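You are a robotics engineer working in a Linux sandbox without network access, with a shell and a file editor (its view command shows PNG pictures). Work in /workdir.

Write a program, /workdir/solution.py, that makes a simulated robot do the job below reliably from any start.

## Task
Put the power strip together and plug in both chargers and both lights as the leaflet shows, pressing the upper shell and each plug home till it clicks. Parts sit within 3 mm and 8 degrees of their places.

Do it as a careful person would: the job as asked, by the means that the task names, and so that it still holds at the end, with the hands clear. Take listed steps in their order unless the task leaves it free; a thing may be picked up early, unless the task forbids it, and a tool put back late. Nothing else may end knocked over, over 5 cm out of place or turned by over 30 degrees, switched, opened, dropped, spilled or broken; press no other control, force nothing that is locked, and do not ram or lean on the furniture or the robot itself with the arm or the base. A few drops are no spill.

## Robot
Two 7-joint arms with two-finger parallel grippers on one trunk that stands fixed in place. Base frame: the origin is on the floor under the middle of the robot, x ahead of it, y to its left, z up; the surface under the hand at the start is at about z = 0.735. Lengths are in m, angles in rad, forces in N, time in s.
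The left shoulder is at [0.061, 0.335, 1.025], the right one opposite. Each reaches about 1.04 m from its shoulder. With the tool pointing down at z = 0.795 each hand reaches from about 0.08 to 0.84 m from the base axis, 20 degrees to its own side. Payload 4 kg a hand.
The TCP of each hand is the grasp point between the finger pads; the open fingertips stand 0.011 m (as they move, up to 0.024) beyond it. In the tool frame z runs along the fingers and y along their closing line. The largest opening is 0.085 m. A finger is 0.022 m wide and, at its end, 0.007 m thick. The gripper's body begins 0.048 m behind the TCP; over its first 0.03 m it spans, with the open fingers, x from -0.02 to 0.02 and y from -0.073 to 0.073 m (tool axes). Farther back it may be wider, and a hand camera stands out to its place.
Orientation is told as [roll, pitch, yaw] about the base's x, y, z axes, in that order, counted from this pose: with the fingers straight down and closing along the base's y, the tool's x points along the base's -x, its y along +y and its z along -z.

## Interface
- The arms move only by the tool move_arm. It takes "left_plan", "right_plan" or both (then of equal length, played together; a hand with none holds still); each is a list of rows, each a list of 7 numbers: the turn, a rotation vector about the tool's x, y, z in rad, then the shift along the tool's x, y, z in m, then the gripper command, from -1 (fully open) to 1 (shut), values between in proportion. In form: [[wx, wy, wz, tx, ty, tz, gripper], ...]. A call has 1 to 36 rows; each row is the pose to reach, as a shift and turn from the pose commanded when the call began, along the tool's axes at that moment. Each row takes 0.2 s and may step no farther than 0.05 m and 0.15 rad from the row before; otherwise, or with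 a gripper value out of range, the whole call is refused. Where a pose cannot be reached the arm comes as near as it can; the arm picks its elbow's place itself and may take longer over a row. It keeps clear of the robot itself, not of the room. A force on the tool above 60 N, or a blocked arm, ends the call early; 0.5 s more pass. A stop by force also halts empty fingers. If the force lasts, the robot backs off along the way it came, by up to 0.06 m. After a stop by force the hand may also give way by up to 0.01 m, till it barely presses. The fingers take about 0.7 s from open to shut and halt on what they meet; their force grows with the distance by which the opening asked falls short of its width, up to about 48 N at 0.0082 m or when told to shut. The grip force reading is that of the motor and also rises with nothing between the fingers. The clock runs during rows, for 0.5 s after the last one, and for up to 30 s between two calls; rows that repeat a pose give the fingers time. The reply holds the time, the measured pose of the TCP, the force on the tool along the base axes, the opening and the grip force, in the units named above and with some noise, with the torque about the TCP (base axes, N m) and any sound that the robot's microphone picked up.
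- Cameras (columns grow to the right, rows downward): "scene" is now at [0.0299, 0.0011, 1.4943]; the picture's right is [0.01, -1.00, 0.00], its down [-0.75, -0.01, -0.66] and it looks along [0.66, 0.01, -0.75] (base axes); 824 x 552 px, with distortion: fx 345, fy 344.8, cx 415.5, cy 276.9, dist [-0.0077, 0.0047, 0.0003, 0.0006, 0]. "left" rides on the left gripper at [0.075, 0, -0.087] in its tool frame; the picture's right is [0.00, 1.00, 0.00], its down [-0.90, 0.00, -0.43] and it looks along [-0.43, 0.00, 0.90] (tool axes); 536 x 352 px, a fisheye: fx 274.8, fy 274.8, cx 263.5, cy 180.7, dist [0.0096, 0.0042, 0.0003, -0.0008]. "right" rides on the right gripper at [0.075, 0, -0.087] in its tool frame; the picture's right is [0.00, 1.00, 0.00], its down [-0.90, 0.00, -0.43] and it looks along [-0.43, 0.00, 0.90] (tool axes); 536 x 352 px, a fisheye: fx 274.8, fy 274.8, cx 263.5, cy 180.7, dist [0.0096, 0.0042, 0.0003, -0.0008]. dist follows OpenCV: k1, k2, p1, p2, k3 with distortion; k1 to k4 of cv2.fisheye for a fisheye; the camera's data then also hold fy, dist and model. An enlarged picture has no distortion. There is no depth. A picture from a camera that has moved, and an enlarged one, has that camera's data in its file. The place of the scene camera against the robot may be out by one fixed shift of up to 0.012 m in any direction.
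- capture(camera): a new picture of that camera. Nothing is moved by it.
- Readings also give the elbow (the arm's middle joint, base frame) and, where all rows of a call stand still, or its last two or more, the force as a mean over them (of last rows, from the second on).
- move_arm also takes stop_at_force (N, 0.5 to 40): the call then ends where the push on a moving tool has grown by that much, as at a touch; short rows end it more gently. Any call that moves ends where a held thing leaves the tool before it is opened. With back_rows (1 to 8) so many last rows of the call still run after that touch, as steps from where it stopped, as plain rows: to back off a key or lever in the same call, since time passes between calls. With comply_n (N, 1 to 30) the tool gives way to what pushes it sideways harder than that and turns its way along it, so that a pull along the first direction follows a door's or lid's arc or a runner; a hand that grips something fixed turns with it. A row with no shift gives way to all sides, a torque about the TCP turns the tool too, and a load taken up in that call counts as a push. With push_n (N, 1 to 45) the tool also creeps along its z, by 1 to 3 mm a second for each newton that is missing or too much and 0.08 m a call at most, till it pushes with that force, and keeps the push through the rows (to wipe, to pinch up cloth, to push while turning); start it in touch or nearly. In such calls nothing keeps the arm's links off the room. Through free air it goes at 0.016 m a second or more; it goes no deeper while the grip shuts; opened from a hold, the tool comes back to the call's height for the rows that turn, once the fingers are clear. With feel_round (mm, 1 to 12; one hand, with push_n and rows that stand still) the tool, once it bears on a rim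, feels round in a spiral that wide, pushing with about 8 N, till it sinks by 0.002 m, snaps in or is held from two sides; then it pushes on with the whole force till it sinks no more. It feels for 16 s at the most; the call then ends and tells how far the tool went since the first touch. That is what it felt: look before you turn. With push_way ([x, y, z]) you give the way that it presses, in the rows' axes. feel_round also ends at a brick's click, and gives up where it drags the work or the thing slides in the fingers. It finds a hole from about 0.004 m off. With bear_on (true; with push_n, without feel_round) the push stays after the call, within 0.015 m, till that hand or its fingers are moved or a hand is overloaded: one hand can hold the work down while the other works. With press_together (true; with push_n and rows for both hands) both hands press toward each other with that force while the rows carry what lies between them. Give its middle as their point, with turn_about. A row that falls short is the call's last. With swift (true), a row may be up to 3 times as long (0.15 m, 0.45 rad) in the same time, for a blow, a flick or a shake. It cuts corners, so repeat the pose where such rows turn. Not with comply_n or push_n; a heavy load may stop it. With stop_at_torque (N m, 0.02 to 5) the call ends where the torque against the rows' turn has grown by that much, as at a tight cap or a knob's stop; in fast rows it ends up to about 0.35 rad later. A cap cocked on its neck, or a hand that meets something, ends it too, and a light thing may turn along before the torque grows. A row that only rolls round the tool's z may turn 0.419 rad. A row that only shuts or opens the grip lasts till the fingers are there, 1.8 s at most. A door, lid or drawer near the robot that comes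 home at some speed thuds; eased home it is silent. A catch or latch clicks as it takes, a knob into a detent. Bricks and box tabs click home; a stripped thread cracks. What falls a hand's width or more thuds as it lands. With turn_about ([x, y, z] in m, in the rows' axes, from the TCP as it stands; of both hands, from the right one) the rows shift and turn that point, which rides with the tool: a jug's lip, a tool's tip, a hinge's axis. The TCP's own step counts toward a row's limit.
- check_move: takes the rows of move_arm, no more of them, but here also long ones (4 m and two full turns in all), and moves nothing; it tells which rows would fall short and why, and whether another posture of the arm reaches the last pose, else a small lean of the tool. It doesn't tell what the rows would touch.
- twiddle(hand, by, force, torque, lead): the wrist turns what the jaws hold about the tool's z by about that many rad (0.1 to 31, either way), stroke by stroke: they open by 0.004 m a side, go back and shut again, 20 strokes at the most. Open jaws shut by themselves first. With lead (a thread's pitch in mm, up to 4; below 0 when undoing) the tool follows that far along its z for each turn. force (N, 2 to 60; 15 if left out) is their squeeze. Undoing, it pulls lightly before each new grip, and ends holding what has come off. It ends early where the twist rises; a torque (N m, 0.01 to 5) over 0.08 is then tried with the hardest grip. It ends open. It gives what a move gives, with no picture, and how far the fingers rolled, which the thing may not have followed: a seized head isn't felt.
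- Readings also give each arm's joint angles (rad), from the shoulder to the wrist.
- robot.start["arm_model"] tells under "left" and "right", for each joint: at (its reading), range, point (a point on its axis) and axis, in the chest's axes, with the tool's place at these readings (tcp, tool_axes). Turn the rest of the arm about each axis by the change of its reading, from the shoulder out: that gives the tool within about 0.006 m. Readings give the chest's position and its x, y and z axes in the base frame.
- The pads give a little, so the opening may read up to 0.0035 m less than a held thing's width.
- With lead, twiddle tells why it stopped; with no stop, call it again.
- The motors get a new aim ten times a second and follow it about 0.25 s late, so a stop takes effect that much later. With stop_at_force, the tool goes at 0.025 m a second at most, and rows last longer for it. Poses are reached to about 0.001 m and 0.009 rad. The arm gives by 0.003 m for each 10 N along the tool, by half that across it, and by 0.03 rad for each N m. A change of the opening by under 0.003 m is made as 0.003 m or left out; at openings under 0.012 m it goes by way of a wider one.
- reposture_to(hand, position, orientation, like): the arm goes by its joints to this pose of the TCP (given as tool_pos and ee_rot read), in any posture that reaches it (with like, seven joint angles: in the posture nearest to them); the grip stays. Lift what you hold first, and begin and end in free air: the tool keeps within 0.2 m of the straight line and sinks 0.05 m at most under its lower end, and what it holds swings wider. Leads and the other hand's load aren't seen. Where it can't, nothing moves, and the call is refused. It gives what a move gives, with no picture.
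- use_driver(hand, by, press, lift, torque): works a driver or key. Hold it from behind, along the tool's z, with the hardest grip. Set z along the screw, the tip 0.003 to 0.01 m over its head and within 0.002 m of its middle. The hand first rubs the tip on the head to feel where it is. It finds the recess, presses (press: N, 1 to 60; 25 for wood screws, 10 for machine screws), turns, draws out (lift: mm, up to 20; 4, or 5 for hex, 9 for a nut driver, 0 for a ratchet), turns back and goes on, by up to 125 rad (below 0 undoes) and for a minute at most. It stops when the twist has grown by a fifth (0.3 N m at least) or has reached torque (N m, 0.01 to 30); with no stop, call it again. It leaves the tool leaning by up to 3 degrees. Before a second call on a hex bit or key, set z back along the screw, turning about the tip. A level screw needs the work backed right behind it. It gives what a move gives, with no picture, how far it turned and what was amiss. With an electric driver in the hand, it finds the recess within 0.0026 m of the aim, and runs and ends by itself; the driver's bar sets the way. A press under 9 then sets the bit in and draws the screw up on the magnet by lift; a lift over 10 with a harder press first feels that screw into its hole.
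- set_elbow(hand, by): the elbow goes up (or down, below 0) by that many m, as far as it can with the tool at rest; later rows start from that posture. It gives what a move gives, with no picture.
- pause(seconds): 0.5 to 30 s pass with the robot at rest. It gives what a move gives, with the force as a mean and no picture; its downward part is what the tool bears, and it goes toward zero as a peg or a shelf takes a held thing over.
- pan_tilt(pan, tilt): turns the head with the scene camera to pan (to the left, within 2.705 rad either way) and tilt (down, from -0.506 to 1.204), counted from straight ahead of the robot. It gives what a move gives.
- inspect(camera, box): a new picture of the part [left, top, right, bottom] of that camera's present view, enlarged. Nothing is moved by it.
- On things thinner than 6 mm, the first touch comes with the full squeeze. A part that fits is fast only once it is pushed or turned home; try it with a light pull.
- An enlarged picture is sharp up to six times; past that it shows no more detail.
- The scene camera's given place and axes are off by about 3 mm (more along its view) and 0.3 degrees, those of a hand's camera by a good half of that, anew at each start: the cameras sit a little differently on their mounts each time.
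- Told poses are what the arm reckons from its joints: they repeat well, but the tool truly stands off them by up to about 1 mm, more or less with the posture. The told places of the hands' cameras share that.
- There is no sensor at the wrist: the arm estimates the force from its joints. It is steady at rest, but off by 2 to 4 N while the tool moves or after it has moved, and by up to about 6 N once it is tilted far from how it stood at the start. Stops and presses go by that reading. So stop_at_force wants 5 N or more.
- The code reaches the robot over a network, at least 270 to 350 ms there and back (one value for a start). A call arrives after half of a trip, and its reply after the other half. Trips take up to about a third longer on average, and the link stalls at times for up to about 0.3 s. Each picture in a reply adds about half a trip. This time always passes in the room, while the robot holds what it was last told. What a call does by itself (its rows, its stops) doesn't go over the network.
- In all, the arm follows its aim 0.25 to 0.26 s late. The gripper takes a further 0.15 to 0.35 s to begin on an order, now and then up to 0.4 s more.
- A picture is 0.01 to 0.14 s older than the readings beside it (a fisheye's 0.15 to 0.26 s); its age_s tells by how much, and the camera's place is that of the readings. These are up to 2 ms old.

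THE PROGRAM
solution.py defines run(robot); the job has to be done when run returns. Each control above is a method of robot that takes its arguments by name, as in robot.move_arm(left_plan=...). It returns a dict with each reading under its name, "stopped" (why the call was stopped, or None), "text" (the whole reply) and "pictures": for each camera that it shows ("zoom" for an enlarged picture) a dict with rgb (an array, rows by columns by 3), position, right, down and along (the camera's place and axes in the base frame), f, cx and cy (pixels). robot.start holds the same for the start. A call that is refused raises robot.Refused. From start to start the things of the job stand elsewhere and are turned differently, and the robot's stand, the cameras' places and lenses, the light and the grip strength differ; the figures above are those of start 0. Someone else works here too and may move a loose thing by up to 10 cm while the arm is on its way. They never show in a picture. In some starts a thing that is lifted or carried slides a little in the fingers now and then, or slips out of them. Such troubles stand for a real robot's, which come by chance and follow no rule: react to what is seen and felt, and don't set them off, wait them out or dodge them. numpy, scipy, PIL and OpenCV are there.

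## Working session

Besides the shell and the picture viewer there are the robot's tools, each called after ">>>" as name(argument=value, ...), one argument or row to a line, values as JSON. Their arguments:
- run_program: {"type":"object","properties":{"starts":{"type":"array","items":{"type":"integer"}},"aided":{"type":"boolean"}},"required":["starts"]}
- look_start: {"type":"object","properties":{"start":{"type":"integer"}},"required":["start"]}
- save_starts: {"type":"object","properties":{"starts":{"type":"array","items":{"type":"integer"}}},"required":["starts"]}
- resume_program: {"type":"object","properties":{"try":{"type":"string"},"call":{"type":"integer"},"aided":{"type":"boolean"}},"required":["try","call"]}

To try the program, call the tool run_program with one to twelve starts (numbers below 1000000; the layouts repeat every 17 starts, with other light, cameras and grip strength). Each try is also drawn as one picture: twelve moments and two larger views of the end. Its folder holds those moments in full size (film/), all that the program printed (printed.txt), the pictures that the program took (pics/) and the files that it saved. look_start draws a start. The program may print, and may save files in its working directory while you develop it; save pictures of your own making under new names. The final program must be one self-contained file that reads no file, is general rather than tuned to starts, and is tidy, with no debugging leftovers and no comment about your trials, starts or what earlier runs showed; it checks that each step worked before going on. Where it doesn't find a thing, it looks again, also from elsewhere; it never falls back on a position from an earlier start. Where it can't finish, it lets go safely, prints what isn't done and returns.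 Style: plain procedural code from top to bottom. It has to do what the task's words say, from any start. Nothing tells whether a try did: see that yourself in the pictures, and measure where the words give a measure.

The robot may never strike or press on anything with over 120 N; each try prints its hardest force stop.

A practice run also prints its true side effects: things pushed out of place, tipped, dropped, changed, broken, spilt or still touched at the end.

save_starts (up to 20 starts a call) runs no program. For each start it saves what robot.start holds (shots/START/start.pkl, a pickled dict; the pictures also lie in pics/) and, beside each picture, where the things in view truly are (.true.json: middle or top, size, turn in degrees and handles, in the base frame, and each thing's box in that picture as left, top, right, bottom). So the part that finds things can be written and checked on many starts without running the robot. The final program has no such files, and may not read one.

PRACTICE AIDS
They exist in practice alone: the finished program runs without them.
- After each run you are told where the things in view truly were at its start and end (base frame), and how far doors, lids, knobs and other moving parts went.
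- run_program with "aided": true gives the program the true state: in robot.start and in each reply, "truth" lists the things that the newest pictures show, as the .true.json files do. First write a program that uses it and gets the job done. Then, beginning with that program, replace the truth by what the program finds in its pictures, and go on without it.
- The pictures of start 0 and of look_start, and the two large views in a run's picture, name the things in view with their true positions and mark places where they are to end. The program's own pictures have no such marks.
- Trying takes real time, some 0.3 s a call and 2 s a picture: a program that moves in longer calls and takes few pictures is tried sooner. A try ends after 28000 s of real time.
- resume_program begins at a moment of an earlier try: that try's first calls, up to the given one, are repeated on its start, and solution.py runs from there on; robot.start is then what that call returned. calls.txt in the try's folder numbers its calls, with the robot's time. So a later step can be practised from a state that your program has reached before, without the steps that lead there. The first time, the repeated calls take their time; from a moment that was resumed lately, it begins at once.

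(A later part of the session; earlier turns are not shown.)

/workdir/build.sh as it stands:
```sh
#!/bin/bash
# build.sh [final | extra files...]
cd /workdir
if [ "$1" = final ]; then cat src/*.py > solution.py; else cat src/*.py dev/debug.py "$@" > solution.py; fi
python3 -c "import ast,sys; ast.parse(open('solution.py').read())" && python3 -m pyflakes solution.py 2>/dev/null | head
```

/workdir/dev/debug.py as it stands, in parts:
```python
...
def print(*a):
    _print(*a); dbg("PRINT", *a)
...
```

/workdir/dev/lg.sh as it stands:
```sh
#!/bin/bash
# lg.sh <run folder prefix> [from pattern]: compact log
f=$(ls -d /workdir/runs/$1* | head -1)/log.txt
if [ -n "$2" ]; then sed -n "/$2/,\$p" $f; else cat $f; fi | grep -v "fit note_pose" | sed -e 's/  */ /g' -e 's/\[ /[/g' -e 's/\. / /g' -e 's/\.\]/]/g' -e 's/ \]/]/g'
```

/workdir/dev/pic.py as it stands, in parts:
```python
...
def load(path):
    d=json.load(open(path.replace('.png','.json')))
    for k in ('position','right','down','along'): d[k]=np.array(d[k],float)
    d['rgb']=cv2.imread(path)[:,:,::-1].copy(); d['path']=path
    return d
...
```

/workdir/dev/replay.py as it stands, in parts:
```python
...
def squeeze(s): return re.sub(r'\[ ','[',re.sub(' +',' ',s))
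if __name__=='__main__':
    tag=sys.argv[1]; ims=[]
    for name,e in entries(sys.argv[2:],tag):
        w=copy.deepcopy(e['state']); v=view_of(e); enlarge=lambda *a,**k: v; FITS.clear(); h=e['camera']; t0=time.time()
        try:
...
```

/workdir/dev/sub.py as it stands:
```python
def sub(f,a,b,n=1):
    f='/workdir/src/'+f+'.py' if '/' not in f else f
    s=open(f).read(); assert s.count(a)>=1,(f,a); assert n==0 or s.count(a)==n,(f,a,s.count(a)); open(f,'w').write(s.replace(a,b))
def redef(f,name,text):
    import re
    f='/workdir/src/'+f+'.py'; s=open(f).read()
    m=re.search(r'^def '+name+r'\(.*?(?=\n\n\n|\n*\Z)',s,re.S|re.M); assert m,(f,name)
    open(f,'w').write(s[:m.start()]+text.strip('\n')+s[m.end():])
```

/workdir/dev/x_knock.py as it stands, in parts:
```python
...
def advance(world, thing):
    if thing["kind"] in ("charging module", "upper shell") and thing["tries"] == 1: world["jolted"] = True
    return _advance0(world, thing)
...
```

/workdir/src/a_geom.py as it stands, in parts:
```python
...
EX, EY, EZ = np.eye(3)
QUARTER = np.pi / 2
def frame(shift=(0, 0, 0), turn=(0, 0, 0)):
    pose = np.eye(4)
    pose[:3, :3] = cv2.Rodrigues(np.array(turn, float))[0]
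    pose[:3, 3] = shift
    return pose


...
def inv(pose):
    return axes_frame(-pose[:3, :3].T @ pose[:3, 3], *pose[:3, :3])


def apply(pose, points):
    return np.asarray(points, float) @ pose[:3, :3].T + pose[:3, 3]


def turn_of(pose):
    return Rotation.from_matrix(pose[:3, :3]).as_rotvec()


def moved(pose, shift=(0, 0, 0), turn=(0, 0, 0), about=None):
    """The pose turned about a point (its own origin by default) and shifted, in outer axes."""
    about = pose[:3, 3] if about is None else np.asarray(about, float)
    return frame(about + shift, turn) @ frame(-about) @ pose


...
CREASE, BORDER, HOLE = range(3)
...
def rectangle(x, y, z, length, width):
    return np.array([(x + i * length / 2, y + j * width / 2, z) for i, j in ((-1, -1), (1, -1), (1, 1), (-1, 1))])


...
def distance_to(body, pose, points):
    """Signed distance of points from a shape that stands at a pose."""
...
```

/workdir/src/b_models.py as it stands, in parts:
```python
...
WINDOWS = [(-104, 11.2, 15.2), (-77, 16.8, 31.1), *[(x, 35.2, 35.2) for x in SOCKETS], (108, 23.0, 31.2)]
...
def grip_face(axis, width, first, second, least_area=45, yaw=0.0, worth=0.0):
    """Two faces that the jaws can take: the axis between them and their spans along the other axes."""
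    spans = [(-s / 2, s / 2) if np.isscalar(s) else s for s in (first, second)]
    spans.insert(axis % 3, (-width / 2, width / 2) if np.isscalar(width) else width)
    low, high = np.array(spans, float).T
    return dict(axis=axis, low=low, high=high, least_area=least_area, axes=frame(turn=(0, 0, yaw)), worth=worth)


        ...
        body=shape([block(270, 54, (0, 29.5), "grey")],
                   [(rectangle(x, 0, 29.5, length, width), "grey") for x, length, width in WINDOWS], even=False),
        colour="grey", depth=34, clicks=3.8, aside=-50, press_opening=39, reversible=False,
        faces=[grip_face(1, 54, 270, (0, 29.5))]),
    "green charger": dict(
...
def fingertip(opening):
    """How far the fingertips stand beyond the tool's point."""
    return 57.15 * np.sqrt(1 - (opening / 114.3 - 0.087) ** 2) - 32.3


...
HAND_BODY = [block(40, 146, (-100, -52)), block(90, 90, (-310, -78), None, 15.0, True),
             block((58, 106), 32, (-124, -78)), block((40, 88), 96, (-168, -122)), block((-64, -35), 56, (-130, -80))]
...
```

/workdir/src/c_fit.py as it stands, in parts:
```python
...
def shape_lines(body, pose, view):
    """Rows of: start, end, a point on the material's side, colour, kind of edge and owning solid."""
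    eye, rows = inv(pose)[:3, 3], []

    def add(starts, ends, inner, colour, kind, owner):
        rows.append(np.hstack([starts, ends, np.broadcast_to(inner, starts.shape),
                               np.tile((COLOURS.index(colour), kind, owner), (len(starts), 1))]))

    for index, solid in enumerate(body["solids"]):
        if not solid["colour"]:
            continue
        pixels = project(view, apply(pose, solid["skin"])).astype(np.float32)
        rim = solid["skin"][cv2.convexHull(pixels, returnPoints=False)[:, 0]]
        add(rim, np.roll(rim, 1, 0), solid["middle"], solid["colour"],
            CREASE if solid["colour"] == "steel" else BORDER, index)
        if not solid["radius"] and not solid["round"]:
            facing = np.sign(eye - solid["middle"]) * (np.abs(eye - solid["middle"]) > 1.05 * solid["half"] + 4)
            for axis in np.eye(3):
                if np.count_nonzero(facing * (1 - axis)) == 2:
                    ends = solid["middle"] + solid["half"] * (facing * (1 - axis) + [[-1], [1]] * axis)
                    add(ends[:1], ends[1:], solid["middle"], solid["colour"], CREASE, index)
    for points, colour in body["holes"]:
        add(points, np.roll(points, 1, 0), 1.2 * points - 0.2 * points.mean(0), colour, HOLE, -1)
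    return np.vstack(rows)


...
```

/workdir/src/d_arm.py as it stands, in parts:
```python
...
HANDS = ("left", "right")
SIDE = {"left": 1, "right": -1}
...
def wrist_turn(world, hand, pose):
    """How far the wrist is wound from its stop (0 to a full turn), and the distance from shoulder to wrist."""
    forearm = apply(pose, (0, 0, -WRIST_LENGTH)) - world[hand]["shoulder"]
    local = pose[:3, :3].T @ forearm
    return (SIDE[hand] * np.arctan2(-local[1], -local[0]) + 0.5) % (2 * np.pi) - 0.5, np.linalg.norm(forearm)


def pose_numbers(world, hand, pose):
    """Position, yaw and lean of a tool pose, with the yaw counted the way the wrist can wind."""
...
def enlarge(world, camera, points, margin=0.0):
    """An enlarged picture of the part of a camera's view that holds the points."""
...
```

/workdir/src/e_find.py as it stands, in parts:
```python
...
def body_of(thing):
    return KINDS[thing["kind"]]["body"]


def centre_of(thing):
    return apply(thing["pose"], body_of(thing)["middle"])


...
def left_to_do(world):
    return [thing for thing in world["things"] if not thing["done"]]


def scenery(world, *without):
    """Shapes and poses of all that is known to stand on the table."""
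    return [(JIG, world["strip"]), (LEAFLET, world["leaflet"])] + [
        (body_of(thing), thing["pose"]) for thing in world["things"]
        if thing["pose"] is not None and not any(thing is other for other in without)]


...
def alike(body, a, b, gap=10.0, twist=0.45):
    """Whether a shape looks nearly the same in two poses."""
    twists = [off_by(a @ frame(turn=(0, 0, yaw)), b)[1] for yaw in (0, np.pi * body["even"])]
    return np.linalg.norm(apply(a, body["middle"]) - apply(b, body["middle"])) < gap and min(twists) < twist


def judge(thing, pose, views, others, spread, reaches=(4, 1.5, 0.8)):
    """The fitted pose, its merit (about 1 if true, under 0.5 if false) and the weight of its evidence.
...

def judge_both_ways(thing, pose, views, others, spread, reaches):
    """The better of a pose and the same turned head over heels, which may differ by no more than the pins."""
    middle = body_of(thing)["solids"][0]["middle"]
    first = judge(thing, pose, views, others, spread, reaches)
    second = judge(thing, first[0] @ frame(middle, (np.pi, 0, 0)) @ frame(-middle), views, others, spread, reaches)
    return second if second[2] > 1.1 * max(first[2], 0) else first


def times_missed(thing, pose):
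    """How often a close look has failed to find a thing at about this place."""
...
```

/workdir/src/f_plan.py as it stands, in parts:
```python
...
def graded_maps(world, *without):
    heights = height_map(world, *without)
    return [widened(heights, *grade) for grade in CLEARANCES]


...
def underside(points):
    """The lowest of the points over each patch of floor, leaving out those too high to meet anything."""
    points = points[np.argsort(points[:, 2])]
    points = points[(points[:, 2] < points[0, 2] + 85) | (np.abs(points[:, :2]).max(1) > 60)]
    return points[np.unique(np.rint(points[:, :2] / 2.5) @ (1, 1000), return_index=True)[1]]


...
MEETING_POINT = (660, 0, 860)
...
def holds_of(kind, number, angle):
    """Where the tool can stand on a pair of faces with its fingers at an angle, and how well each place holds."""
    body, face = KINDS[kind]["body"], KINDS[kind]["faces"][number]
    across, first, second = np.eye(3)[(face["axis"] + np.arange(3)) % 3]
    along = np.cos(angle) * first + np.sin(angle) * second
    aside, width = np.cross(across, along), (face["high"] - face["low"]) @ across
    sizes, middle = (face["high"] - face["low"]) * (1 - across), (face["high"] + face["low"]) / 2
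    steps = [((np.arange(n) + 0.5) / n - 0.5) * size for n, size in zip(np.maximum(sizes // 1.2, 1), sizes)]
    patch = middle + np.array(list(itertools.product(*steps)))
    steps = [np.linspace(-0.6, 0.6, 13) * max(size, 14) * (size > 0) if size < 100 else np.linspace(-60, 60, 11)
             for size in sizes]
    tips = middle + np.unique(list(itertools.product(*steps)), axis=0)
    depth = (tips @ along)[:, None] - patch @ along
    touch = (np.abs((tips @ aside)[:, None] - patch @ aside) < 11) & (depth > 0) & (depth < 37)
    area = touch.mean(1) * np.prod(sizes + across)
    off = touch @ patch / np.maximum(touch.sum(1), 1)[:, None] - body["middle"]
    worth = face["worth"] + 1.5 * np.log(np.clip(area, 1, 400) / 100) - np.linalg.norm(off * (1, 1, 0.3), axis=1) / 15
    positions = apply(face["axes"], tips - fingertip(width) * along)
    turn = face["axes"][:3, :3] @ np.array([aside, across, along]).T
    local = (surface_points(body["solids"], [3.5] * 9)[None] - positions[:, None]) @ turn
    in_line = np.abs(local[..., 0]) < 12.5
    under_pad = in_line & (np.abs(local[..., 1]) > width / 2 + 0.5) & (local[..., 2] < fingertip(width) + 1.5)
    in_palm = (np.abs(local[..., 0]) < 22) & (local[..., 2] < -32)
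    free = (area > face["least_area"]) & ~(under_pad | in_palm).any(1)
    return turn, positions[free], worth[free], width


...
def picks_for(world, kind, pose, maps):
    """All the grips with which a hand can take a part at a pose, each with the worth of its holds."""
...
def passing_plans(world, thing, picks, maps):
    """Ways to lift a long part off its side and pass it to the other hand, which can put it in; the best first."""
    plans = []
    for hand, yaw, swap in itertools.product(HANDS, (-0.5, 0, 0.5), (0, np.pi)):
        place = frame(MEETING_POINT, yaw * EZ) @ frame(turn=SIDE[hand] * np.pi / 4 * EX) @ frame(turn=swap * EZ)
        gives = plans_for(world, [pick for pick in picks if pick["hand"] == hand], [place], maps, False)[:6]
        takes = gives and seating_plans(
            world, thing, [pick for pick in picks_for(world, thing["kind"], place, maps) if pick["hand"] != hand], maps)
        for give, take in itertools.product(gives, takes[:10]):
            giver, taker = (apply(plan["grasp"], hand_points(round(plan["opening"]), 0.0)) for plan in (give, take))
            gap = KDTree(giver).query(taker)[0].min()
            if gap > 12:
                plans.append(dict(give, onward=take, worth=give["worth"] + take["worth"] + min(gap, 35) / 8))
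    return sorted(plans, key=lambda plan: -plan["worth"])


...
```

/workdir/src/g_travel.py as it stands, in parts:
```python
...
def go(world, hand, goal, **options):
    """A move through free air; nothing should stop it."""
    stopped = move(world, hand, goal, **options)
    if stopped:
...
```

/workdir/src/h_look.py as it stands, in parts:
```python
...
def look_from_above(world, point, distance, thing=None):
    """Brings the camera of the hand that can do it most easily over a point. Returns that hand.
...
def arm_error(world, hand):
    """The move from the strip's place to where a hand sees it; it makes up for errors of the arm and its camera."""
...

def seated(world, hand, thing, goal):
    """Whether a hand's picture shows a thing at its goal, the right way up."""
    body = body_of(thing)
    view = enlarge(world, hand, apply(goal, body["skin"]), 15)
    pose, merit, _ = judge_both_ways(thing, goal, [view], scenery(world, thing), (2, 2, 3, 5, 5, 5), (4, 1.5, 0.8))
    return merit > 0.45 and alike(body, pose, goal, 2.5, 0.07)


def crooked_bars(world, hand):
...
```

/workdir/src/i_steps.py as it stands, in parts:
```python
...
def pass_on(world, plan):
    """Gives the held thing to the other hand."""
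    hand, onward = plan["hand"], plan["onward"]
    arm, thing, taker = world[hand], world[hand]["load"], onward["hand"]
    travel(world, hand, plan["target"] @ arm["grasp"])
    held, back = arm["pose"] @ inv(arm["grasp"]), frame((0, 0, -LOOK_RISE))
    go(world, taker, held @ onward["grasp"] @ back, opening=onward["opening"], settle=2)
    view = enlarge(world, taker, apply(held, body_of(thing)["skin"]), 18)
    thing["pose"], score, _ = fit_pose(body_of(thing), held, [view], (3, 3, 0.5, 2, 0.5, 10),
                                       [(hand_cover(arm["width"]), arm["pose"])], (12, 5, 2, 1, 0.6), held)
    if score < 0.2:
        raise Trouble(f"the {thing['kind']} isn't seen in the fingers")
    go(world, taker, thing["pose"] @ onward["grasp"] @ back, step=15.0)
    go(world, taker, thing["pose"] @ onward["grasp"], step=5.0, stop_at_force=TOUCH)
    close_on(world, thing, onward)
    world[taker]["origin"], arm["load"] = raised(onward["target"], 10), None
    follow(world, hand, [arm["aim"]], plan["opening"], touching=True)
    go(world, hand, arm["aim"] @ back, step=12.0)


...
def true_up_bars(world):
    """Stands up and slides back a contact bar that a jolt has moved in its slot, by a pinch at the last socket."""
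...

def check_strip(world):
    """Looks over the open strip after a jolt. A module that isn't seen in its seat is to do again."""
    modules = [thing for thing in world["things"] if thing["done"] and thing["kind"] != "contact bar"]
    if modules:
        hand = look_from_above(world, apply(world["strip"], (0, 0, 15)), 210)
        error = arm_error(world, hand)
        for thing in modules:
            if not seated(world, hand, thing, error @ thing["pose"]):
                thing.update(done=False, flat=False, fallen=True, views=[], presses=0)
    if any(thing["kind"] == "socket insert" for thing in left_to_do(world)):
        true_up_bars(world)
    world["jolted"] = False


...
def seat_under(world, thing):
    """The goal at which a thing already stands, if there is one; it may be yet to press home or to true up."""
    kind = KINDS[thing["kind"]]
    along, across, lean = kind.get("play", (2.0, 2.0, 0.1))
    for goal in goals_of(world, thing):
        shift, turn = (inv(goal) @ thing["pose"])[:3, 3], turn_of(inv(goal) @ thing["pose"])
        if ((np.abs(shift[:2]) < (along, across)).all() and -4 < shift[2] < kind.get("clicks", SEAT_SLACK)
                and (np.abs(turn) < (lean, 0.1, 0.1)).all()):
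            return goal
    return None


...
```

```bash
cd /workdir && python3 - <<'EOF'
exec(open('dev/sub.py').read())
redef('a_geom','shape','''
def shape(solids, holes=(), even=True, inside=()):
    """Holes are closed lines on top, each with the colour around it; those inside show through an open underside.

    An even shape looks the same end for end.
    """
    skin = np.vstack([solid["skin"] for solid in solids])
    return dict(solids=solids, holes=holes, even=even, inside=inside, skin=skin, middle=(skin.min(0) + skin.max(0)) / 2)
''')
sub('b_models','''                   [(rectangle(x, 0, 29.5, length, width), "grey") for x, length, width in WINDOWS], even=False),
''','''                   [(rectangle(x, 0, 29.5, length, width), "grey") for x, length, width in WINDOWS], even=False,
                   inside=[(rectangle(x, 0, 26.5, length, width), "grey") for x, length, width in WINDOWS]
                   + [(rectangle(0, 0, 0, 265.6, 49.6), "grey")]),
''')
sub('b_models','faces=[grip_face(1, 54, 270, (0, 29.5))]),','faces=[grip_face(1, 54, 270, (0, 29.5)), grip_face(2, (0, 29.5), 270, 54)]),')
sub('c_fit','''    for points, colour in body["holes"]:
        add(points, np.roll(points, 1, 0), 1.2 * points - 0.2 * points.mean(0), colour, HOLE, -1)
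''','''    for holes, owner in ((body["holes"], -1), (body["inside"] if eye[2] < -abs(eye[1]) else (), 0)):
        for points, colour in holes:
            add(points, np.roll(points, 1, 0), 1.2 * points - 0.2 * points.mean(0), colour, HOLE, owner)
''')
redef('e_find','judge_both_ways','''
def judge_both_ways(thing, pose, views, others, spread, reaches):
    """The better of a pose and the same turned over, which may differ by no more than the pins or the holes."""
    middle, axes = body_of(thing)["solids"][0]["middle"], [EX] if body_of(thing)["even"] else [EX, EY, EZ]
    first = judge(thing, pose, views, others, spread, reaches)
    turned = [first[0] @ frame(middle, np.pi * axis) @ frame(-middle) for axis in axes]
    second = max((judge(thing, pose, views, others, spread, reaches) for pose in turned), key=lambda fit: fit[2])
    return second if second[2] > 1.1 * max(first[2], 0) else first
''')
sub('f_plan','''    free = (area > face["least_area"]) & ~(under_pad | in_palm).any(1)
''','''    at_wrist = distance_to(shape(HAND_BODY), np.eye(4), local[:, ::10]) < 6
    free = (area > face["least_area"]) & ~(under_pad | in_palm).any(1) & ~at_wrist.any(1)
''')
sub('f_plan','''    """Ways to lift a long part off its side and pass it to the other hand, which can put it in; the best first."""
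    plans = []
    for hand, yaw, swap in itertools.product(HANDS, (-0.5, 0, 0.5), (0, np.pi)):
        place = frame(MEETING_POINT, yaw * EZ) @ frame(turn=SIDE[hand] * np.pi / 4 * EX) @ frame(turn=swap * EZ)
''','''    """Ways to pass a long part that has tipped over to the other hand, which can put it in; the best first.

    It changes hands half way to upright: aslant if it lay on its side, and on end if it lay on its head.
    """
    plans = []
    rise, tilt, spin = (80, QUARTER, QUARTER) if thing["pose"][2, 2] < -0.7 else (0, QUARTER / 2, 0)
    for hand, yaw, swap in itertools.product(HANDS, (-0.5, 0, 0.5), (0, np.pi)):
        place = (frame(MEETING_POINT + rise * EZ, yaw * EZ) @ frame(turn=SIDE[hand] * tilt * EX)
                 @ frame(turn=(spin + swap) * EZ))
''')
sub('i_steps','''    go(world, hand, arm["aim"] @ back, step=12.0)''','''    go(world, hand, arm["aim"] @ back @ back, step=12.0)''')
redef('i_steps','check_strip','''
def check_strip(world):
    """Looks over the open strip after a jolt. A module that isn't seen in its seat is to do again."""
    for thing in [thing for thing in world["things"] if thing["done"] and thing["kind"] != "contact bar"]:
        hand = look_from_above(world, centre_of(thing), 190)
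        if not seated(world, hand, thing, arm_error(world, hand) @ thing["pose"]):
            thing.update(done=False, flat=False, fallen=True, views=[], presses=0)
    if any(thing["kind"] == "socket insert" for thing in left_to_do(world)):
        true_up_bars(world)
    world["jolted"] = False
''')
redef('h_look','seated','''
def seated(world, hand, thing, goal):
    """Whether a hand's picture shows a thing at its goal; one that has just gone in has to be the right way up, too."""
    body, weigh = body_of(thing), judge if thing["done"] else judge_both_ways
    view = enlarge(world, hand, apply(goal, body["skin"]), 15)
    pose, merit, _ = weigh(thing, goal, [view], scenery(world, thing), (2, 2, 3, 5, 5, 5), (4, 1.5, 0.8))
    return merit > 0.45 and alike(body, pose, goal, 2.5, 0.07)
''')
sub('i_steps','''kind.get("play", (2.0, 2.0, 0.1))''','''kind.get("play", (2.7, 2.7, 0.1))''')
sub('i_steps','''        shift, turn = (inv(goal) @ thing["pose"])[:3, 3], turn_of(inv(goal) @ thing["pose"])''','''        shift, turn = apply(inv(goal), centre_of(thing)) - kind["body"]["middle"], turn_of(inv(goal) @ thing["pose"])''')
EOF
cat > /tmp/t_pass.py <<'EOF'
exec(open('/workdir/dev/replay.py').read().split("if __name__")[0])
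def show(w,p,pose):
    def one(T):
        n = pose_numbers(w, p['hand'], T); return f"yaw {np.degrees(n[3]):.0f} lean {np.degrees(np.linalg.norm(n[4:])):.0f}{'H' if T[2,0]>0.05 else 'L' if T[2,0]<-0.05 else ''} r{wrist_turn(w,p['hand'],T)[1]:.0f}"
    return f"{p['hand'][0]} worth {p['worth']:.1f} w{p['width']:.0f}/{p['opening']:.0f} tip {apply(p['grasp'],(0,0,fingertip(p['width']))).round()} pick {one(pose@p['grasp'])} place {one(p['target']@p['grasp'])}"
for f in ('034_start77/state207','034_start78/state283','034_start76/state262'):
    w=pickle.load(open(f'/workdir/runs/{f}.pkl','rb'))
    t=[t for t in w['things'] if t['kind']=='upper shell'][0]; p0=t['pose']; c=centre_of(t)
    side=frame((c[0] if c[0]>600 else 700,c[1],749+27),(0,0,QUARTER))@frame(turn=QUARTER*EX)@frame(-body_of(t)['middle'])
    alongx=frame((670,w['strip'][1,3]+300,744+14.75))@frame(turn=np.pi*EX)@frame(-body_of(t)['middle'])
    for nm,p in (('as is',p0),('reversed',moved(p0,turn=np.pi*p0[:3,2],about=c)),('side',side),('side2',moved(side,turn=np.pi*EZ,about=apply(side,body_of(t)['middle']))),('alongx',alongx),('alongx2',moved(alongx,turn=np.pi*EZ,about=apply(alongx,body_of(t)['middle'])))):
        t['pose']=p; t0=time.time(); maps=graded_maps(w,t); picks=picks_for(w,t['kind'],p,maps)
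        P=passing_plans(w,t,picks,maps)
        print(f,nm,round(p[2,2],2),len(picks),len(P),'%.0fs'%(time.time()-t0))
        if P: print('    ',squeeze(show(w,P[0],p))); print('    ',squeeze(show(w,P[0]['onward'],P[0]['target'])))
EOF
python3 /tmp/t_pass.py
```

```text
034_start77/state207 as is -0.98 71 39 14s
     r worth -2.0 w54/68 tip [-12. 0. 12.] pick yaw -99 lean 36L r703 place yaw -90 lean 55H r612
     l worth -4.4 w54/68 tip [-60. 0. 18.] pick yaw 90 lean 50H r608 place yaw 90 lean 40L r710
034_start77/state207 reversed -0.98 71 65 5s
     r worth -1.3 w54/68 tip [12. 0. 15.] pick yaw -99 lean 36L r703 place yaw -90 lean 55H r613
     l worth -3.6 w54/68 tip [-24. 0. 21.] pick yaw 90 lean 40H r639 place yaw 270 lean 50L r553
034_start77/state207 side 0.0 58 15 9s
     r worth -2.8 w30/44 tip [0. -16. 15.] pick yaw -90 lean 20H r702 place yaw -20 lean 48H r617
     l worth -4.9 w54/68 tip [48. 0. 12.] pick yaw 149 lean 45L r713 place yaw 270 lean 5L r638
034_start77/state207 side2 0.0 58 0 11s
034_start77/state207 alongx -1.0 20 19 3s
     l worth -2.7 w54/68 tip [-60. 0. 18.] pick yaw 180 lean 30L r716 place yaw 90 lean 60H r605
     r worth -2.1 w54/68 tip [0. 0. 18.] pick yaw -270 lean 60L r607 place yaw -90 lean 30H r591
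034_start77/state207 alongx2 -1.0 20 33 3s
     l worth -3.5 w54/68 tip [12. 0. 15.] pick yaw 180 lean 40H r387 place yaw 270 lean 50L r625
     r worth -1.9 w54/68 tip [-12. 0. 21.] pick yaw -270 lean 40L r629 place yaw -90 lean 50H r569
034_start78/state283 as is -0.99 63 24 4s
     r worth -2.0 w54/68 tip [12. 0. 15.] pick yaw -262 lean 36L r685 place yaw -90 lean 55H r613
     l worth -3.6 w54/68 tip [-24. 0. 21.] pick yaw 90 lean 40H r640 place yaw 270 lean 50L r555
034_start78/state283 reversed -0.99 63 36 4s
     l worth -3.4 w54/68 tip [-48. 0. 12.] pick yaw 98 lean 36L r723 place yaw 90 lean 55H r610
     r worth -2.2 w54/68 tip [0. 0. 21.] pick yaw -90 lean 45H r624 place yaw -270 lean 45L r584
034_start78/state283 side 0.0 58 15 7s
     l worth -1.5 w30/44 tip [-48. -22. 15.] pick yaw 270 lean 5L r695 place yaw 149 lean 45L r704
     r worth -0.4 w54/68 tip [0. 0. 15.] pick yaw -20 lean 48H r599 place yaw -90 lean 20H r635
034_start78/state283 side2 0.0 56 5 12s
     r worth -1.1 w30/44 tip [12. 5. 15.] pick yaw -90 lean 40H r688 place yaw -168 lean 57H r492
     l worth -0.4 w54/68 tip [0. 0. 15.] pick yaw 20 lean 48H r600 place yaw 90 lean 20H r570
034_start78/state283 alongx -1.0 19 10 3s
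     l worth -3.0 w54/68 tip [-60. 0. 18.] pick yaw 180 lean 30L r720 place yaw 90 lean 60H r606
     r worth -2.1 w54/68 tip [0. 0. 18.] pick yaw -270 lean 60L r607 place yaw -90 lean 30H r610
034_start78/state283 alongx2 -1.0 19 25 3s
     l worth -3.5 w54/68 tip [12. 0. 15.] pick yaw 180 lean 40H r392 place yaw 270 lean 50L r626
     r worth -1.9 w54/68 tip [-12. 0. 21.] pick yaw -270 lean 40L r629 place yaw -90 lean 50H r583
034_start76/state262 as is -0.98 70 49 6s
     r worth -1.1 w54/68 tip [0. 0. 15.] pick yaw -90 lean 37L r663 place yaw -90 lean 55H r615
     l worth -4.4 w54/68 tip [-60. 0. 18.] pick yaw 90 lean 50H r610 place yaw 90 lean 40L r710
034_start76/state262 reversed -0.98 70 57 6s
     r worth -1.5 w54/68 tip [12. 0. 18.] pick yaw -90 lean 33L r633 place yaw -90 lean 60H r608
     l worth -3.6 w54/68 tip [-24. 0. 21.] pick yaw 90 lean 40H r641 place yaw 270 lean 50L r554
034_start76/state262 side 0.0 58 16 12s
     r worth -1.6 w30/44 tip [0. -16. 15.] pick yaw -90 lean 15H r696 place yaw -22 lean 47H r592
     l worth -5.0 w54/68 tip [60. 0. 12.] pick yaw 149 lean 45L r703 place yaw 270 lean 5L r644
034_start76/state262 side2 0.0 58 0 14s
034_start76/state262 alongx -1.0 20 19 3s
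     l worth -2.9 w54/68 tip [-60. 0. 18.] pick yaw 180 lean 30L r718 place yaw 90 lean 60H r607
     r worth -2.1 w54/68 tip [0. 0. 18.] pick yaw -270 lean 60L r607 place yaw -90 lean 30H r590
034_start76/state262 alongx2 -1.0 20 33 3s
     l worth -3.5 w54/68 tip [12. 0. 15.] pick yaw 180 lean 40H r389 place yaw 270 lean 50L r626
     r worth -1.9 w54/68 tip [-12. 0. 21.] pick yaw -270 lean 40L r629 place yaw -90 lean 50H r569
```

```bash
cd /workdir && sed -i 's/thing\["kind"\] in ("charging module", "upper shell") and thing\["tries"\] == 1/False/' dev/x_knock.py && ./build.sh dev/x_knock.py
```

```text
(no output)
```

>>> run_program(
  starts=[77,78],
  aided=true,
)

```text
start 77: the program ran to its end; ended at 829 s after 371 calls; force stops 0; side effects: none; picture: runs/035_start77/film.png
truly, at the start (base frame, m): brass contact bar middle [0.715, 0.055, 0.751], turned -90.0 degrees; brass contact bar middle [0.775, 0.055, 0.751], turned -90.0 degrees; overload breaker middle [0.58, 0.295, 0.76], turned -84.0 degrees; rocker module middle [0.59, 0.23, 0.761], turned -95.0 degrees; charging module middle [0.67, 0.285, 0.759], turned -86.0 degrees; socket insert middle [0.76, 0.28, 0.759], turned -87.0 degrees; socket insert middle [0.75, 0.2, 0.759], turned -96.0 degrees; socket insert middle [0.61, -0.175, 0.759], turned -82.0 degrees; upper shell middle [0.67, 0.365, 0.759], turned 0.0 degrees; green travel charger middle [0.654, -0.279, 0.756], turned 32.0 degrees; pink travel charger middle [0.793, -0.368, 0.747], turned -106.0 degrees; orange night light middle [0.81, -0.274, 0.759], turned 50.0 degrees; purple stick lamp middle [0.75, -0.095, 0.777], turned -90.0 degrees; lower shell middle [0.61, 0.04, 0.75], turned -90.0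 degrees; blue work board middle [0.67, 0.04, 0.748], turned -90.0 degrees; teal pyjama shorts middle [0.735, 0.12, 0.635], its own corners (two of the hem, then the upper outer ends) [[0.497, 0.437, 0.639], [0.497, -0.198, 0.639], [0.977, -0.079, 0.639], [0.976, 0.314, 0.644]], the middle of its top edge [0.977, 0.12, 0.635], 100% lying open
truly, at the end (base frame, m): brass contact bar middle [0.6, 0.028, 0.755], turned -90.0 degrees; brass contact bar middle [0.62, 0.028, 0.755], turned -90.0 degrees; overload breaker middle [0.611, 0.145, 0.764], turned -90.0 degrees; rocker module middle [0.61, 0.117, 0.765], turned -90.0 degrees; charging module middle [0.609, -0.067, 0.763], turned -90.0 degrees; socket insert middle [0.61, 0.077, 0.763], turned -90.0 degrees; socket insert middle [0.61, 0.028, 0.763], turned -90.0 degrees; socket insert middle [0.609, -0.019, 0.763], turned -90.0 degrees; upper shell middle [0.61, 0.041, 0.763], turned -90.0 degrees; green travel charger middle [0.611, 0.077, 0.791], turned -90.0 degrees; pink travel charger middle [0.611, 0.029, 0.791], turned -90.0 degrees; orange night light middle [0.61, -0.019, 0.793], turned -90.0 degrees; purple stick lamp middle [0.61, -0.067, 0.798], turned -90.0 degrees
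Trouble: the socket insert isn't where it was
Trouble: the upper shell was dropped for practice
The power strip is together and all four plugs have clicked home.

start 78: the program ran to its end; ended at 845 s after 351 calls; force stops 0; side effects: none; picture: runs/035_start78/film.png
truly, at the start (base frame, m): brass contact bar middle [0.715, 0.105, 0.751], turned -90.0 degrees; brass contact bar middle [0.775, 0.105, 0.751], turned -90.0 degrees; overload breaker middle [0.58, 0.345, 0.76], turned -84.0 degrees; rocker module middle [0.59, 0.28, 0.761], turned -95.0 degrees; charging module middle [0.67, 0.335, 0.759], turned -86.0 degrees; socket insert middle [0.76, 0.33, 0.759], turned -87.0 degrees; socket insert middle [0.75, 0.25, 0.759], turned -96.0 degrees; socket insert middle [0.646, -0.279, 0.759], turned -123.0 degrees; upper shell middle [0.67, 0.415, 0.759], turned 0.0 degrees; green travel charger middle [0.792, -0.252, 0.756], turned -100.0 degrees; pink travel charger middle [0.616, -0.209, 0.756], turned -99.0 degrees; orange night light middle [0.736, -0.269, 0.759], turned -69.0 degrees; purple stick lamp middle [0.75, -0.045, 0.777], turned -90.0 degrees; lower shell middle [0.61, 0.09, 0.75], turned -90.0 degrees; blue work board middle [0.67, 0.09, 0.748], turned -90.0 degrees
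truly, at the end (base frame, m): brass contact bar middle [0.601, 0.078, 0.755], turned -90.0 degrees; brass contact bar middle [0.62, 0.078, 0.755], turned -90.0 degrees; overload breaker middle [0.61, 0.194, 0.764], turned -90.0 degrees; rocker module middle [0.611, 0.168, 0.765], turned -90.0 degrees; charging module middle [0.61, -0.018, 0.763], turned -90.0 degrees; socket insert middle [0.611, 0.127, 0.763], turned -90.0 degrees; socket insert middle [0.611, 0.078, 0.763], turned -90.0 degrees; socket insert middle [0.611, 0.031, 0.763], turned -90.0 degrees; upper shell middle [0.61, 0.09, 0.763], turned -90.0 degrees; green travel charger middle [0.612, 0.126, 0.791], turned 90.0 degrees; pink travel charger middle [0.611, 0.078, 0.791], turned -90.0 degrees; orange night light middle [0.611, 0.03, 0.793], turned -90.0 degrees; purple stick lamp middle [0.61, -0.018, 0.798], turned -90.0 degrees
Trouble: the rocker module isn't where it was
Trouble: the upper shell was dropped for practice
The power strip is together and all four plugs have clicked home.
```

```bash
cd /workdir && for s in 77 78; do echo "--- $s"; dev/lg.sh 035_start$s "INJECT" | sed '/== green/q' | grep -v -E "fit judge|pic .* (arm_error|seated)|fit arm_error" | cut -c1-150 | head -62; done; grep -h "SEATED" runs/035*/log.txt | sort | uniq -c
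```

```text
--- 77
INJECT upper shell [20 -9 55]
PRINT Trouble: the upper shell was dropped for practice
 #189 t372 l [378.1 479.4 999.8] e [-1.9 -0.6 -0.2] [-1 -2 2] F [0 -1 0] w68.3 0N 
== upper shell (call 189)
 #190 pic 61 scene f 1367 scene_views
 #191 pic 62 scene f 1200 scene_views
 SURVEY upper shell [729.7 53.8 761.4] tilt 5 /174 err [3.7 -0.2 -2.6] 
 SURVEYED 22.5s
 #192 t400 l [704.7 39.1 946.2] e [-0.2 -0.1 -0.4] [-5 1 4] F [0 -2 -1] w85.3 0N 
 #193 pic 63 left f 373 look_closely
 LOOK upper shell True [726.9 54 762.7] tilt 173 /174 err [0.9 0 -1.3] 16.4s
 LOOK stick lamp True [751 -96.6 773] tilt 0 /0 err [1 -1.6 -4] flat 0.1s
 #194 t420 l [633.6 39.7 924.8] e [-0.5 -0.3 -0.2] [5 -1 0] F [0 -1 0] w85.3 0N 
 #195 pic 64 left f 514 look_closely
 AGREED 2 moved 0.0 mm 0.00 rad
 LOOK upper shell True [727 53.8 763.2] tilt 173 /174 err [1 -0.2 -0.8] 20.8s
 AGREED 1 moved 0.0 mm 0.00 rad
 LOOK stick lamp True [752.8 -96 775.5] tilt 0 /0 err [2.8 -1 -1.5] flat 0.1s
 CHECK
 #196 t444 l [608.8 137.4 848.8] e [-0.4 -0.2 0.5] [-1 -2 0] F [-1 -1 -1] w85.3 0N 
 SEATED True
 #199 t447 l [609.2 110.3 848.4] e [0.1 -0.3 -0.3] [-1 -2 0] F [0 0 0] w85.3 0N 
 SEATED True
 #202 t451 l [605.7 -72.3 846.3] e [0.1 0.3 -0.4] [1 4 1] F [-1 0 -1] w85.3 0N 
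 SEATED True
 #205 t454 l [608.7 69.7 846.9] e [-0.2 0.1 0.2] [1 -3 -3] F [0 -2 -1] w85.3 0N 
 SEATED True
 #208 t457 l [606.9 23.4 847] e [0.9 0 0.3] [-2 -2 -1] F [1 0 0] w85.3 0N 
 SEATED True
 #211 t460 l [606 -24.4 846.9] e [0.2 0.2 0.2] [-3 -3 1] F [0 -1 -1] w85.3 0N 
 SEATED True
 CHECKED next: upper shell
 #214 t468 l [379.7 479.4 1000.3] e [-0.3 -0.6 0.3] [-3 -1 -5] F [-2 -1 0] w85.3 0N 
 PLAN upper shell r STAGE worth -4.7 w54/68 tip [12 0 15] pick yaw -88 lean 41H r730 place yaw -270 lean 50L r624 2.7s
 #216 t473 r [730.4 28.7 823.7] e [-0.1 0.1 0.3] [-1 1 -1] F [0 -1 0] w68.3 0N ELBOW 1078 
 #217 pic 77 right f 390 look_closely
 AGREED 3 moved 0.2 mm 0.00 rad
 LOOK upper shell True [726.5 53.7 763.2] tilt 174 /174 err [0.5 -0.3 -0.8] 17.6s
 #218 t492 r [730.5 27.6 810.3] e [0.8 -0.8 0.6] [3 0 5] F [-2 0 0] w68.3 0N ELBOW 1078 
 #219 t494 r [730 28.1 777.5] e [0.3 -0.3 -0.7] [3 2 -4] F [0 -2 -1] w68.3 0N ELBOW 1064 8.0 
 #220 t496 r [730.1 28.1 777.9] e [0.4 -0.3 -0.3] [2 0 -5] F [0 -1 0] w54.0 40N ELBOW 1064 
 PASS l worth -4.4 w54/68 tip [-60 0 18] pick yaw 90 lean 50H r608 place yaw 90 lean 40L r710
 #221 t499 r [728.2 27.6 937.2] e [-1.5 -0.8 -15.2] [1 -3 -7] F [-1 -3 -3] w54.0 40N 
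 #223 t508 r [660.1 -0.7 965.2] e [0.1 -0 -0.2] [-1 0 2] F [0 -1 -2] w54.0 40N 
 #224 t512 l [660.7 68.3 921.4] e [0.7 0.5 -0.4] [3 0 2] F [0 0 -1] w68.3 0N 
 #225 pic 78 left f 125 pass_on
 fit pass_on upper shell d [-1.7 0.1 -0.2] deg [0.5 0 0.1] sc 0.44 sup 1453
 #226 t514 l [659.6 68 919.4] e [-0 0.4 -0.7] [2 -1 2] F [0 0 0] w68.3 0N 
 #227 t516 l [659.8 32.9 891.2] e [-0.1 -0.2 0] [2 0 1] F [0 0 0] w68.3 0N 8.0 
 #228 t518 l [659.8 33 891.5] e [-0.1 -0 0.3] [2 -1 0] F [-1 1 0] w54.0 33N 
 #229 t519 r [659.7 -0.5 965.4] e [-0.3 0.2 0] [-1 -3 2] F [0 -1 -1] w68.0 0N 
 #230 t522 r [660.1 -68.9 1024.3] e [-0.2 0.6 0.9] [-1 -4 1] F [0 -2 -2] w68.0 0N 
 #231 t529 r [380.1 -480.2 999.6] e [0.1 -0.2 -0.4] [4 -4 1] F [0 0 -2] w68.0 0N 
 #232 t534 l [560.9 86.4 883.3] e [-0.2 -0.2 -0.2] [2 3 3] F [-1 -2 -2] w54.0 32N 
 #233 pic 79 left f 125 look_at_load
 fit look_at_load upper shell d [0 -0.8 0] deg [0 0 -0.1] sc 0.46 sup 908
 fit look_at_load upper shell d [0 -0.8 0] deg [0 0 -0.1] sc 0.46 sup 909
 LOAD [561.6 39.9 864.7] tilt 0 /0 err [0.6 -0.1 0.7] None
 #235 t538 l [610.6 86.6 883.3] e [0.4 0.2 -0.2] [1 4 0] F [-2 -1 -2] w54.0 33N 
 #236 t542 l [610.3 85.9 819.2] e [0.1 -0.5 -0.1] [1 4 0] F [-2 0 0] w54.0 33N 8.0 
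 #237 t547 l [611.2 86.3 782.6] e [1 -0.1 4.3] [-3 3 2] F [-5 0 5] w54.0 33N 8.0 
 #238 t548 l [611.2 86 782.5] e [1.5 -0.5 9.4] [-1 1 1] F [-5 1 12] w54.0 33N 
--- 78
INJECT upper shell [13 19 55]
PRINT Trouble: the upper shell was dropped for practice
 #179 t375 l [380.6 480.4 999.9] e [0.6 0.4 -0.1] [-4 -4 -5] F [-1 0 0] w68.4 0N 
== upper shell (call 179)
 #180 pic 54 scene f 1349 scene_views
 #181 pic 55 scene f 1248 scene_views
 SURVEY upper shell [704 123.9 762] tilt 176 /175 err [2 -0.1 -2] 
 SURVEYED 25.8s
 #182 t406 l [653.9 108.9 941.4] e [0.3 -0.1 -0.4] [1 3 0] F [-1 -1 0] w85.1 0N 
 #183 pic 56 left f 400 look_closely
 LOOK upper shell True [702.6 123.2 762.9] tilt 176 /175 err [0.6 -0.8 -1.1] 15.4s
 #184 t428 l [693.6 151 948] e [0.3 0 0.1] [3 -6 -4] F [0 0 1] w85.1 0N 
 #185 pic 57 left f 473 look_closely
 AGREED 2 moved 0.3 mm 0.00 rad
 LOOK upper shell True [701.5 123.7 763] tilt 174 /175 err [-0.5 -0.3 -1] 19.6s
 CHECK
 #186 t453 l [608.4 187.6 848] e [0.2 0.2 -0.3] [0 -3 -5] F [0 -2 1] w85.1 0N 
 SEATED True
 #189 t456 l [608.5 160.4 848.6] e [0.4 -0 -0] [0 -3 -5] F [-1 0 0] w85.1 0N 
 SEATED True
 #192 t460 l [605.7 -22.9 846.4] e [0.3 -0.1 -0.3] [5 2 3] F [-1 0 1] w85.1 0N 
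 SEATED True
 #195 t463 l [608 119.5 847.1] e [-0.1 0.1 0.4] [-4 -1 2] F [0 -1 0] w85.1 0N 
 SEATED True
 #198 t467 l [605.7 73.2 846.5] e [0.3 0 -0.2] [1 -1 1] F [-1 0 0] w85.1 0N 
 SEATED True
 #201 t470 l [605.6 25.6 846.5] e [0.2 0.4 -0.2] [1 -1 3] F [0 0 1] w85.1 0N 
 SEATED True
 CHECKED next: upper shell
 PLAN upper shell l STAGE worth -3.2 w54/68 tip [-48 0 12] pick yaw 99 lean 35L r721 place yaw 90 lean 55H r610 3.7s
 #205 t479 l [695.1 159.9 826.9] e [-0.2 0.1 -0] [-1 2 3] F [-1 0 2] w68.4 0N 
 #206 pic 70 left f 150 look_closely
 AGREED 3 moved 0.4 mm 0.01 rad
 LOOK upper shell True [702.4 124.7 763.8] tilt 176 /175 err [0.4 0.7 -0.2] 21.0s
 #207 t502 l [696.9 161.4 814] e [-0 0.4 -0] [2 0 0] F [0 0 2] w68.4 0N 
 #208 t504 l [696.5 160.8 782.1] e [-0.4 -0.2 -0.4] [1 0 -1] F [0 0 1] w68.4 0N ELBOW 1097 8.0 
 #209 t506 l [696.6 160.8 782.4] e [-0.3 -0.2 -0.1] [1 0 0] F [0 0 2] w54.3 39N ELBOW 1097 
 PASS r worth -2.2 w54/68 tip [0 0 21] pick yaw -90 lean 45H r624 place yaw -270 lean 45L r584
 #210 t509 l [697.1 161.6 894.1] e [0.2 0.6 -0] [1 0 -1] F [-1 -1 0] w54.3 40N 
 #211 t514 l [659.7 4.5 904.1] e [-0.3 -0.3 0.2] [1 1 3] F [-1 1 -2] w54.3 39N 
 #212 t517 r [660.3 -67.4 986.2] e [0.3 -0.1 -0.2] [-2 2 -3] F [-4 0 -1] w68.4 0N 
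 #213 pic 71 right f 197 pass_on
 fit pass_on upper shell d [-1 -0.9 -0.3] deg [1 -0.1 0] sc 0.53 sup 279
 #214 t519 r [662.3 -67 984.8] e [0.5 0.1 -0.5] [-4 1 -2] F [-3 0 -1] w68.4 0N 
 #215 t522 r [661 -34.9 953.6] e [-0.1 0.3 0] [-4 1 -2] F [-4 0 0] w68.4 0N 8.0 
 #216 t523 r [660.9 -35.1 953.2] e [-0.2 0.1 -0.4] [2 1 0] F [-5 0 0] w54.0 32N 
 #217 t525 l [659.9 4.8 904.1] e [-0 0 0.1] [0 1 2] F [0 0 0] w68.0 0N 
 #218 t527 l [659.9 78.7 955.9] e [0.1 0.3 0.2] [0 0 4] F [0 -1 0] w68.0 0N 
 #219 t531 l [380.9 480.5 999.8] e [0.9 0.5 -0.2] [-5 2 -3] F [-1 -1 0] w68.0 0N 
 #220 t539 r [560.1 75.6 941.3] e [-0.2 0.1 0.2] [3 1 3] F [-3 0 -1] w54.0 32N 
 #221 pic 72 right f 125 look_at_load
 fit look_at_load upper shell d [-0.4 -0.2 -0.6] deg [-0.1 0.4 -0.3] sc 0.40 sup 1339
 fit look_at_load upper shell d [-0.4 -0.2 -0.6] deg [-0.1 0.4 -0.3] sc 0.40 sup 1339
 LOAD [560.2 89.3 920.5] tilt 0 /0 err [0.2 0.3 -0.5] None
 #223 t543 r [610 76.4 939.8] e [0 -0.1 -1.4] [0 2 -1] F [-4 2 0] w54.0 33N 
 #224 t549 r [609.9 76.4 820.9] e [-0.1 -0.1 -0.6] [0 2 -3] F [-4 1 2] w54.0 33N 8.0 
 #225 t554 r [610.7 76.9 784.1] e [0.7 0.4 3.6] [2 3 -1] F [-6 -1 7] w54.0 33N 8.0 
 #226 t556 r [610.9 76.8 783.9] e [1.6 0.9 8.6] [9 2 -1] F [-7 0 13] w54.0 33N 
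 #227 t557 r [611 76.9 783.7] e [2.4 1.5 13.6] [16 0 0] F [-7 -1 18] w54.0 33N 
 #228 t559 r [611.1 77.2 783.4] e [3.3 2.5 17.7] [21 -6 -2] F [-7 -2 24] w54.0 33N 
 #229 t561 r [611.2 77.2 783.3] e [4.3 3.4 19.7] [21 -8 0] F [-6 -1 26] w54.0 34N 
 #230 t562 r [611.1 77.2 783.1] e [4.8 3.9 20.7] [23 -11 0] F [-5 1 26] w54.0 33N 
     34   SEATED True
```

```bash
cd /workdir; ./build.sh final; awk 'length>120 {print FILENAME": "FNR": "length}' src/*.py; python3 - <<'EOF'
import re,ast
s=open('/workdir/solution.py').read(); t=ast.parse(s)
names=[n.name for n in t.body if isinstance(n,(ast.FunctionDef,ast.ClassDef))]+[x.id for n in t.body if isinstance(n,ast.Assign) for tg in n.targets for x in ast.walk(tg) if isinstance(x,ast.Name)]
print('unused',[n for n in names if len(re.findall(r'\b'+n+r'\b',s))<2])
for f in ast.walk(t):
    if isinstance(f,ast.FunctionDef):
        used={x.id for x in ast.walk(f) if isinstance(x,ast.Name) and isinstance(x.ctx,ast.Load)}
        st={x.id for x in ast.walk(f) if isinstance(x,ast.Name) and isinstance(x.ctx,ast.Store)}|{a.arg for a in f.args.args}
        if st-used-{'_'}: print(f.name,st-used)
EOF
sed -n 1,58p src/a_geom.py; python3 -m pyflakes --version
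```

```text
unused []
import contextlib
import functools
import itertools
import re

import cv2
import numpy as np
from scipy.spatial import KDTree
from scipy.spatial.transform import Rotation

# ---------------------------------------------------------------------------
# Rigid frames. All lengths in this file are millimetres, all angles radians.
# ---------------------------------------------------------------------------

EX, EY, EZ = np.eye(3)
QUARTER = np.pi / 2


def frame(shift=(0, 0, 0), turn=(0, 0, 0)):
    pose = np.eye(4)
    pose[:3, :3] = cv2.Rodrigues(np.array(turn, float))[0]
    pose[:3, 3] = shift
    return pose


def axes_frame(origin, x, y, z):
    pose = np.eye(4)
    pose[:3] = np.array([x, y, z, origin], float).T
    return pose


def inv(pose):
    return axes_frame(-pose[:3, :3].T @ pose[:3, 3], *pose[:3, :3])


def apply(pose, points):
    return np.asarray(points, float) @ pose[:3, :3].T + pose[:3, 3]


def turn_of(pose):
    return Rotation.from_matrix(pose[:3, :3]).as_rotvec()


def moved(pose, shift=(0, 0, 0), turn=(0, 0, 0), about=None):
    """The pose turned about a point (its own origin by default) and shifted, in outer axes."""
    about = pose[:3, 3] if about is None else np.asarray(about, float)
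    return frame(about + shift, turn) @ frame(-about) @ pose


def raised(pose, height):
    return moved(pose, (0, 0, height))


def unit(vector):
    return vector / (np.linalg.norm(vector, axis=-1, keepdims=True) + 1e-12)
def wrap(angle):
python3.13: No module named pyflakes
```

```bash
cd /workdir && ./build.sh && cp -r src /tmp/src_036
```

```text
(no output)
```

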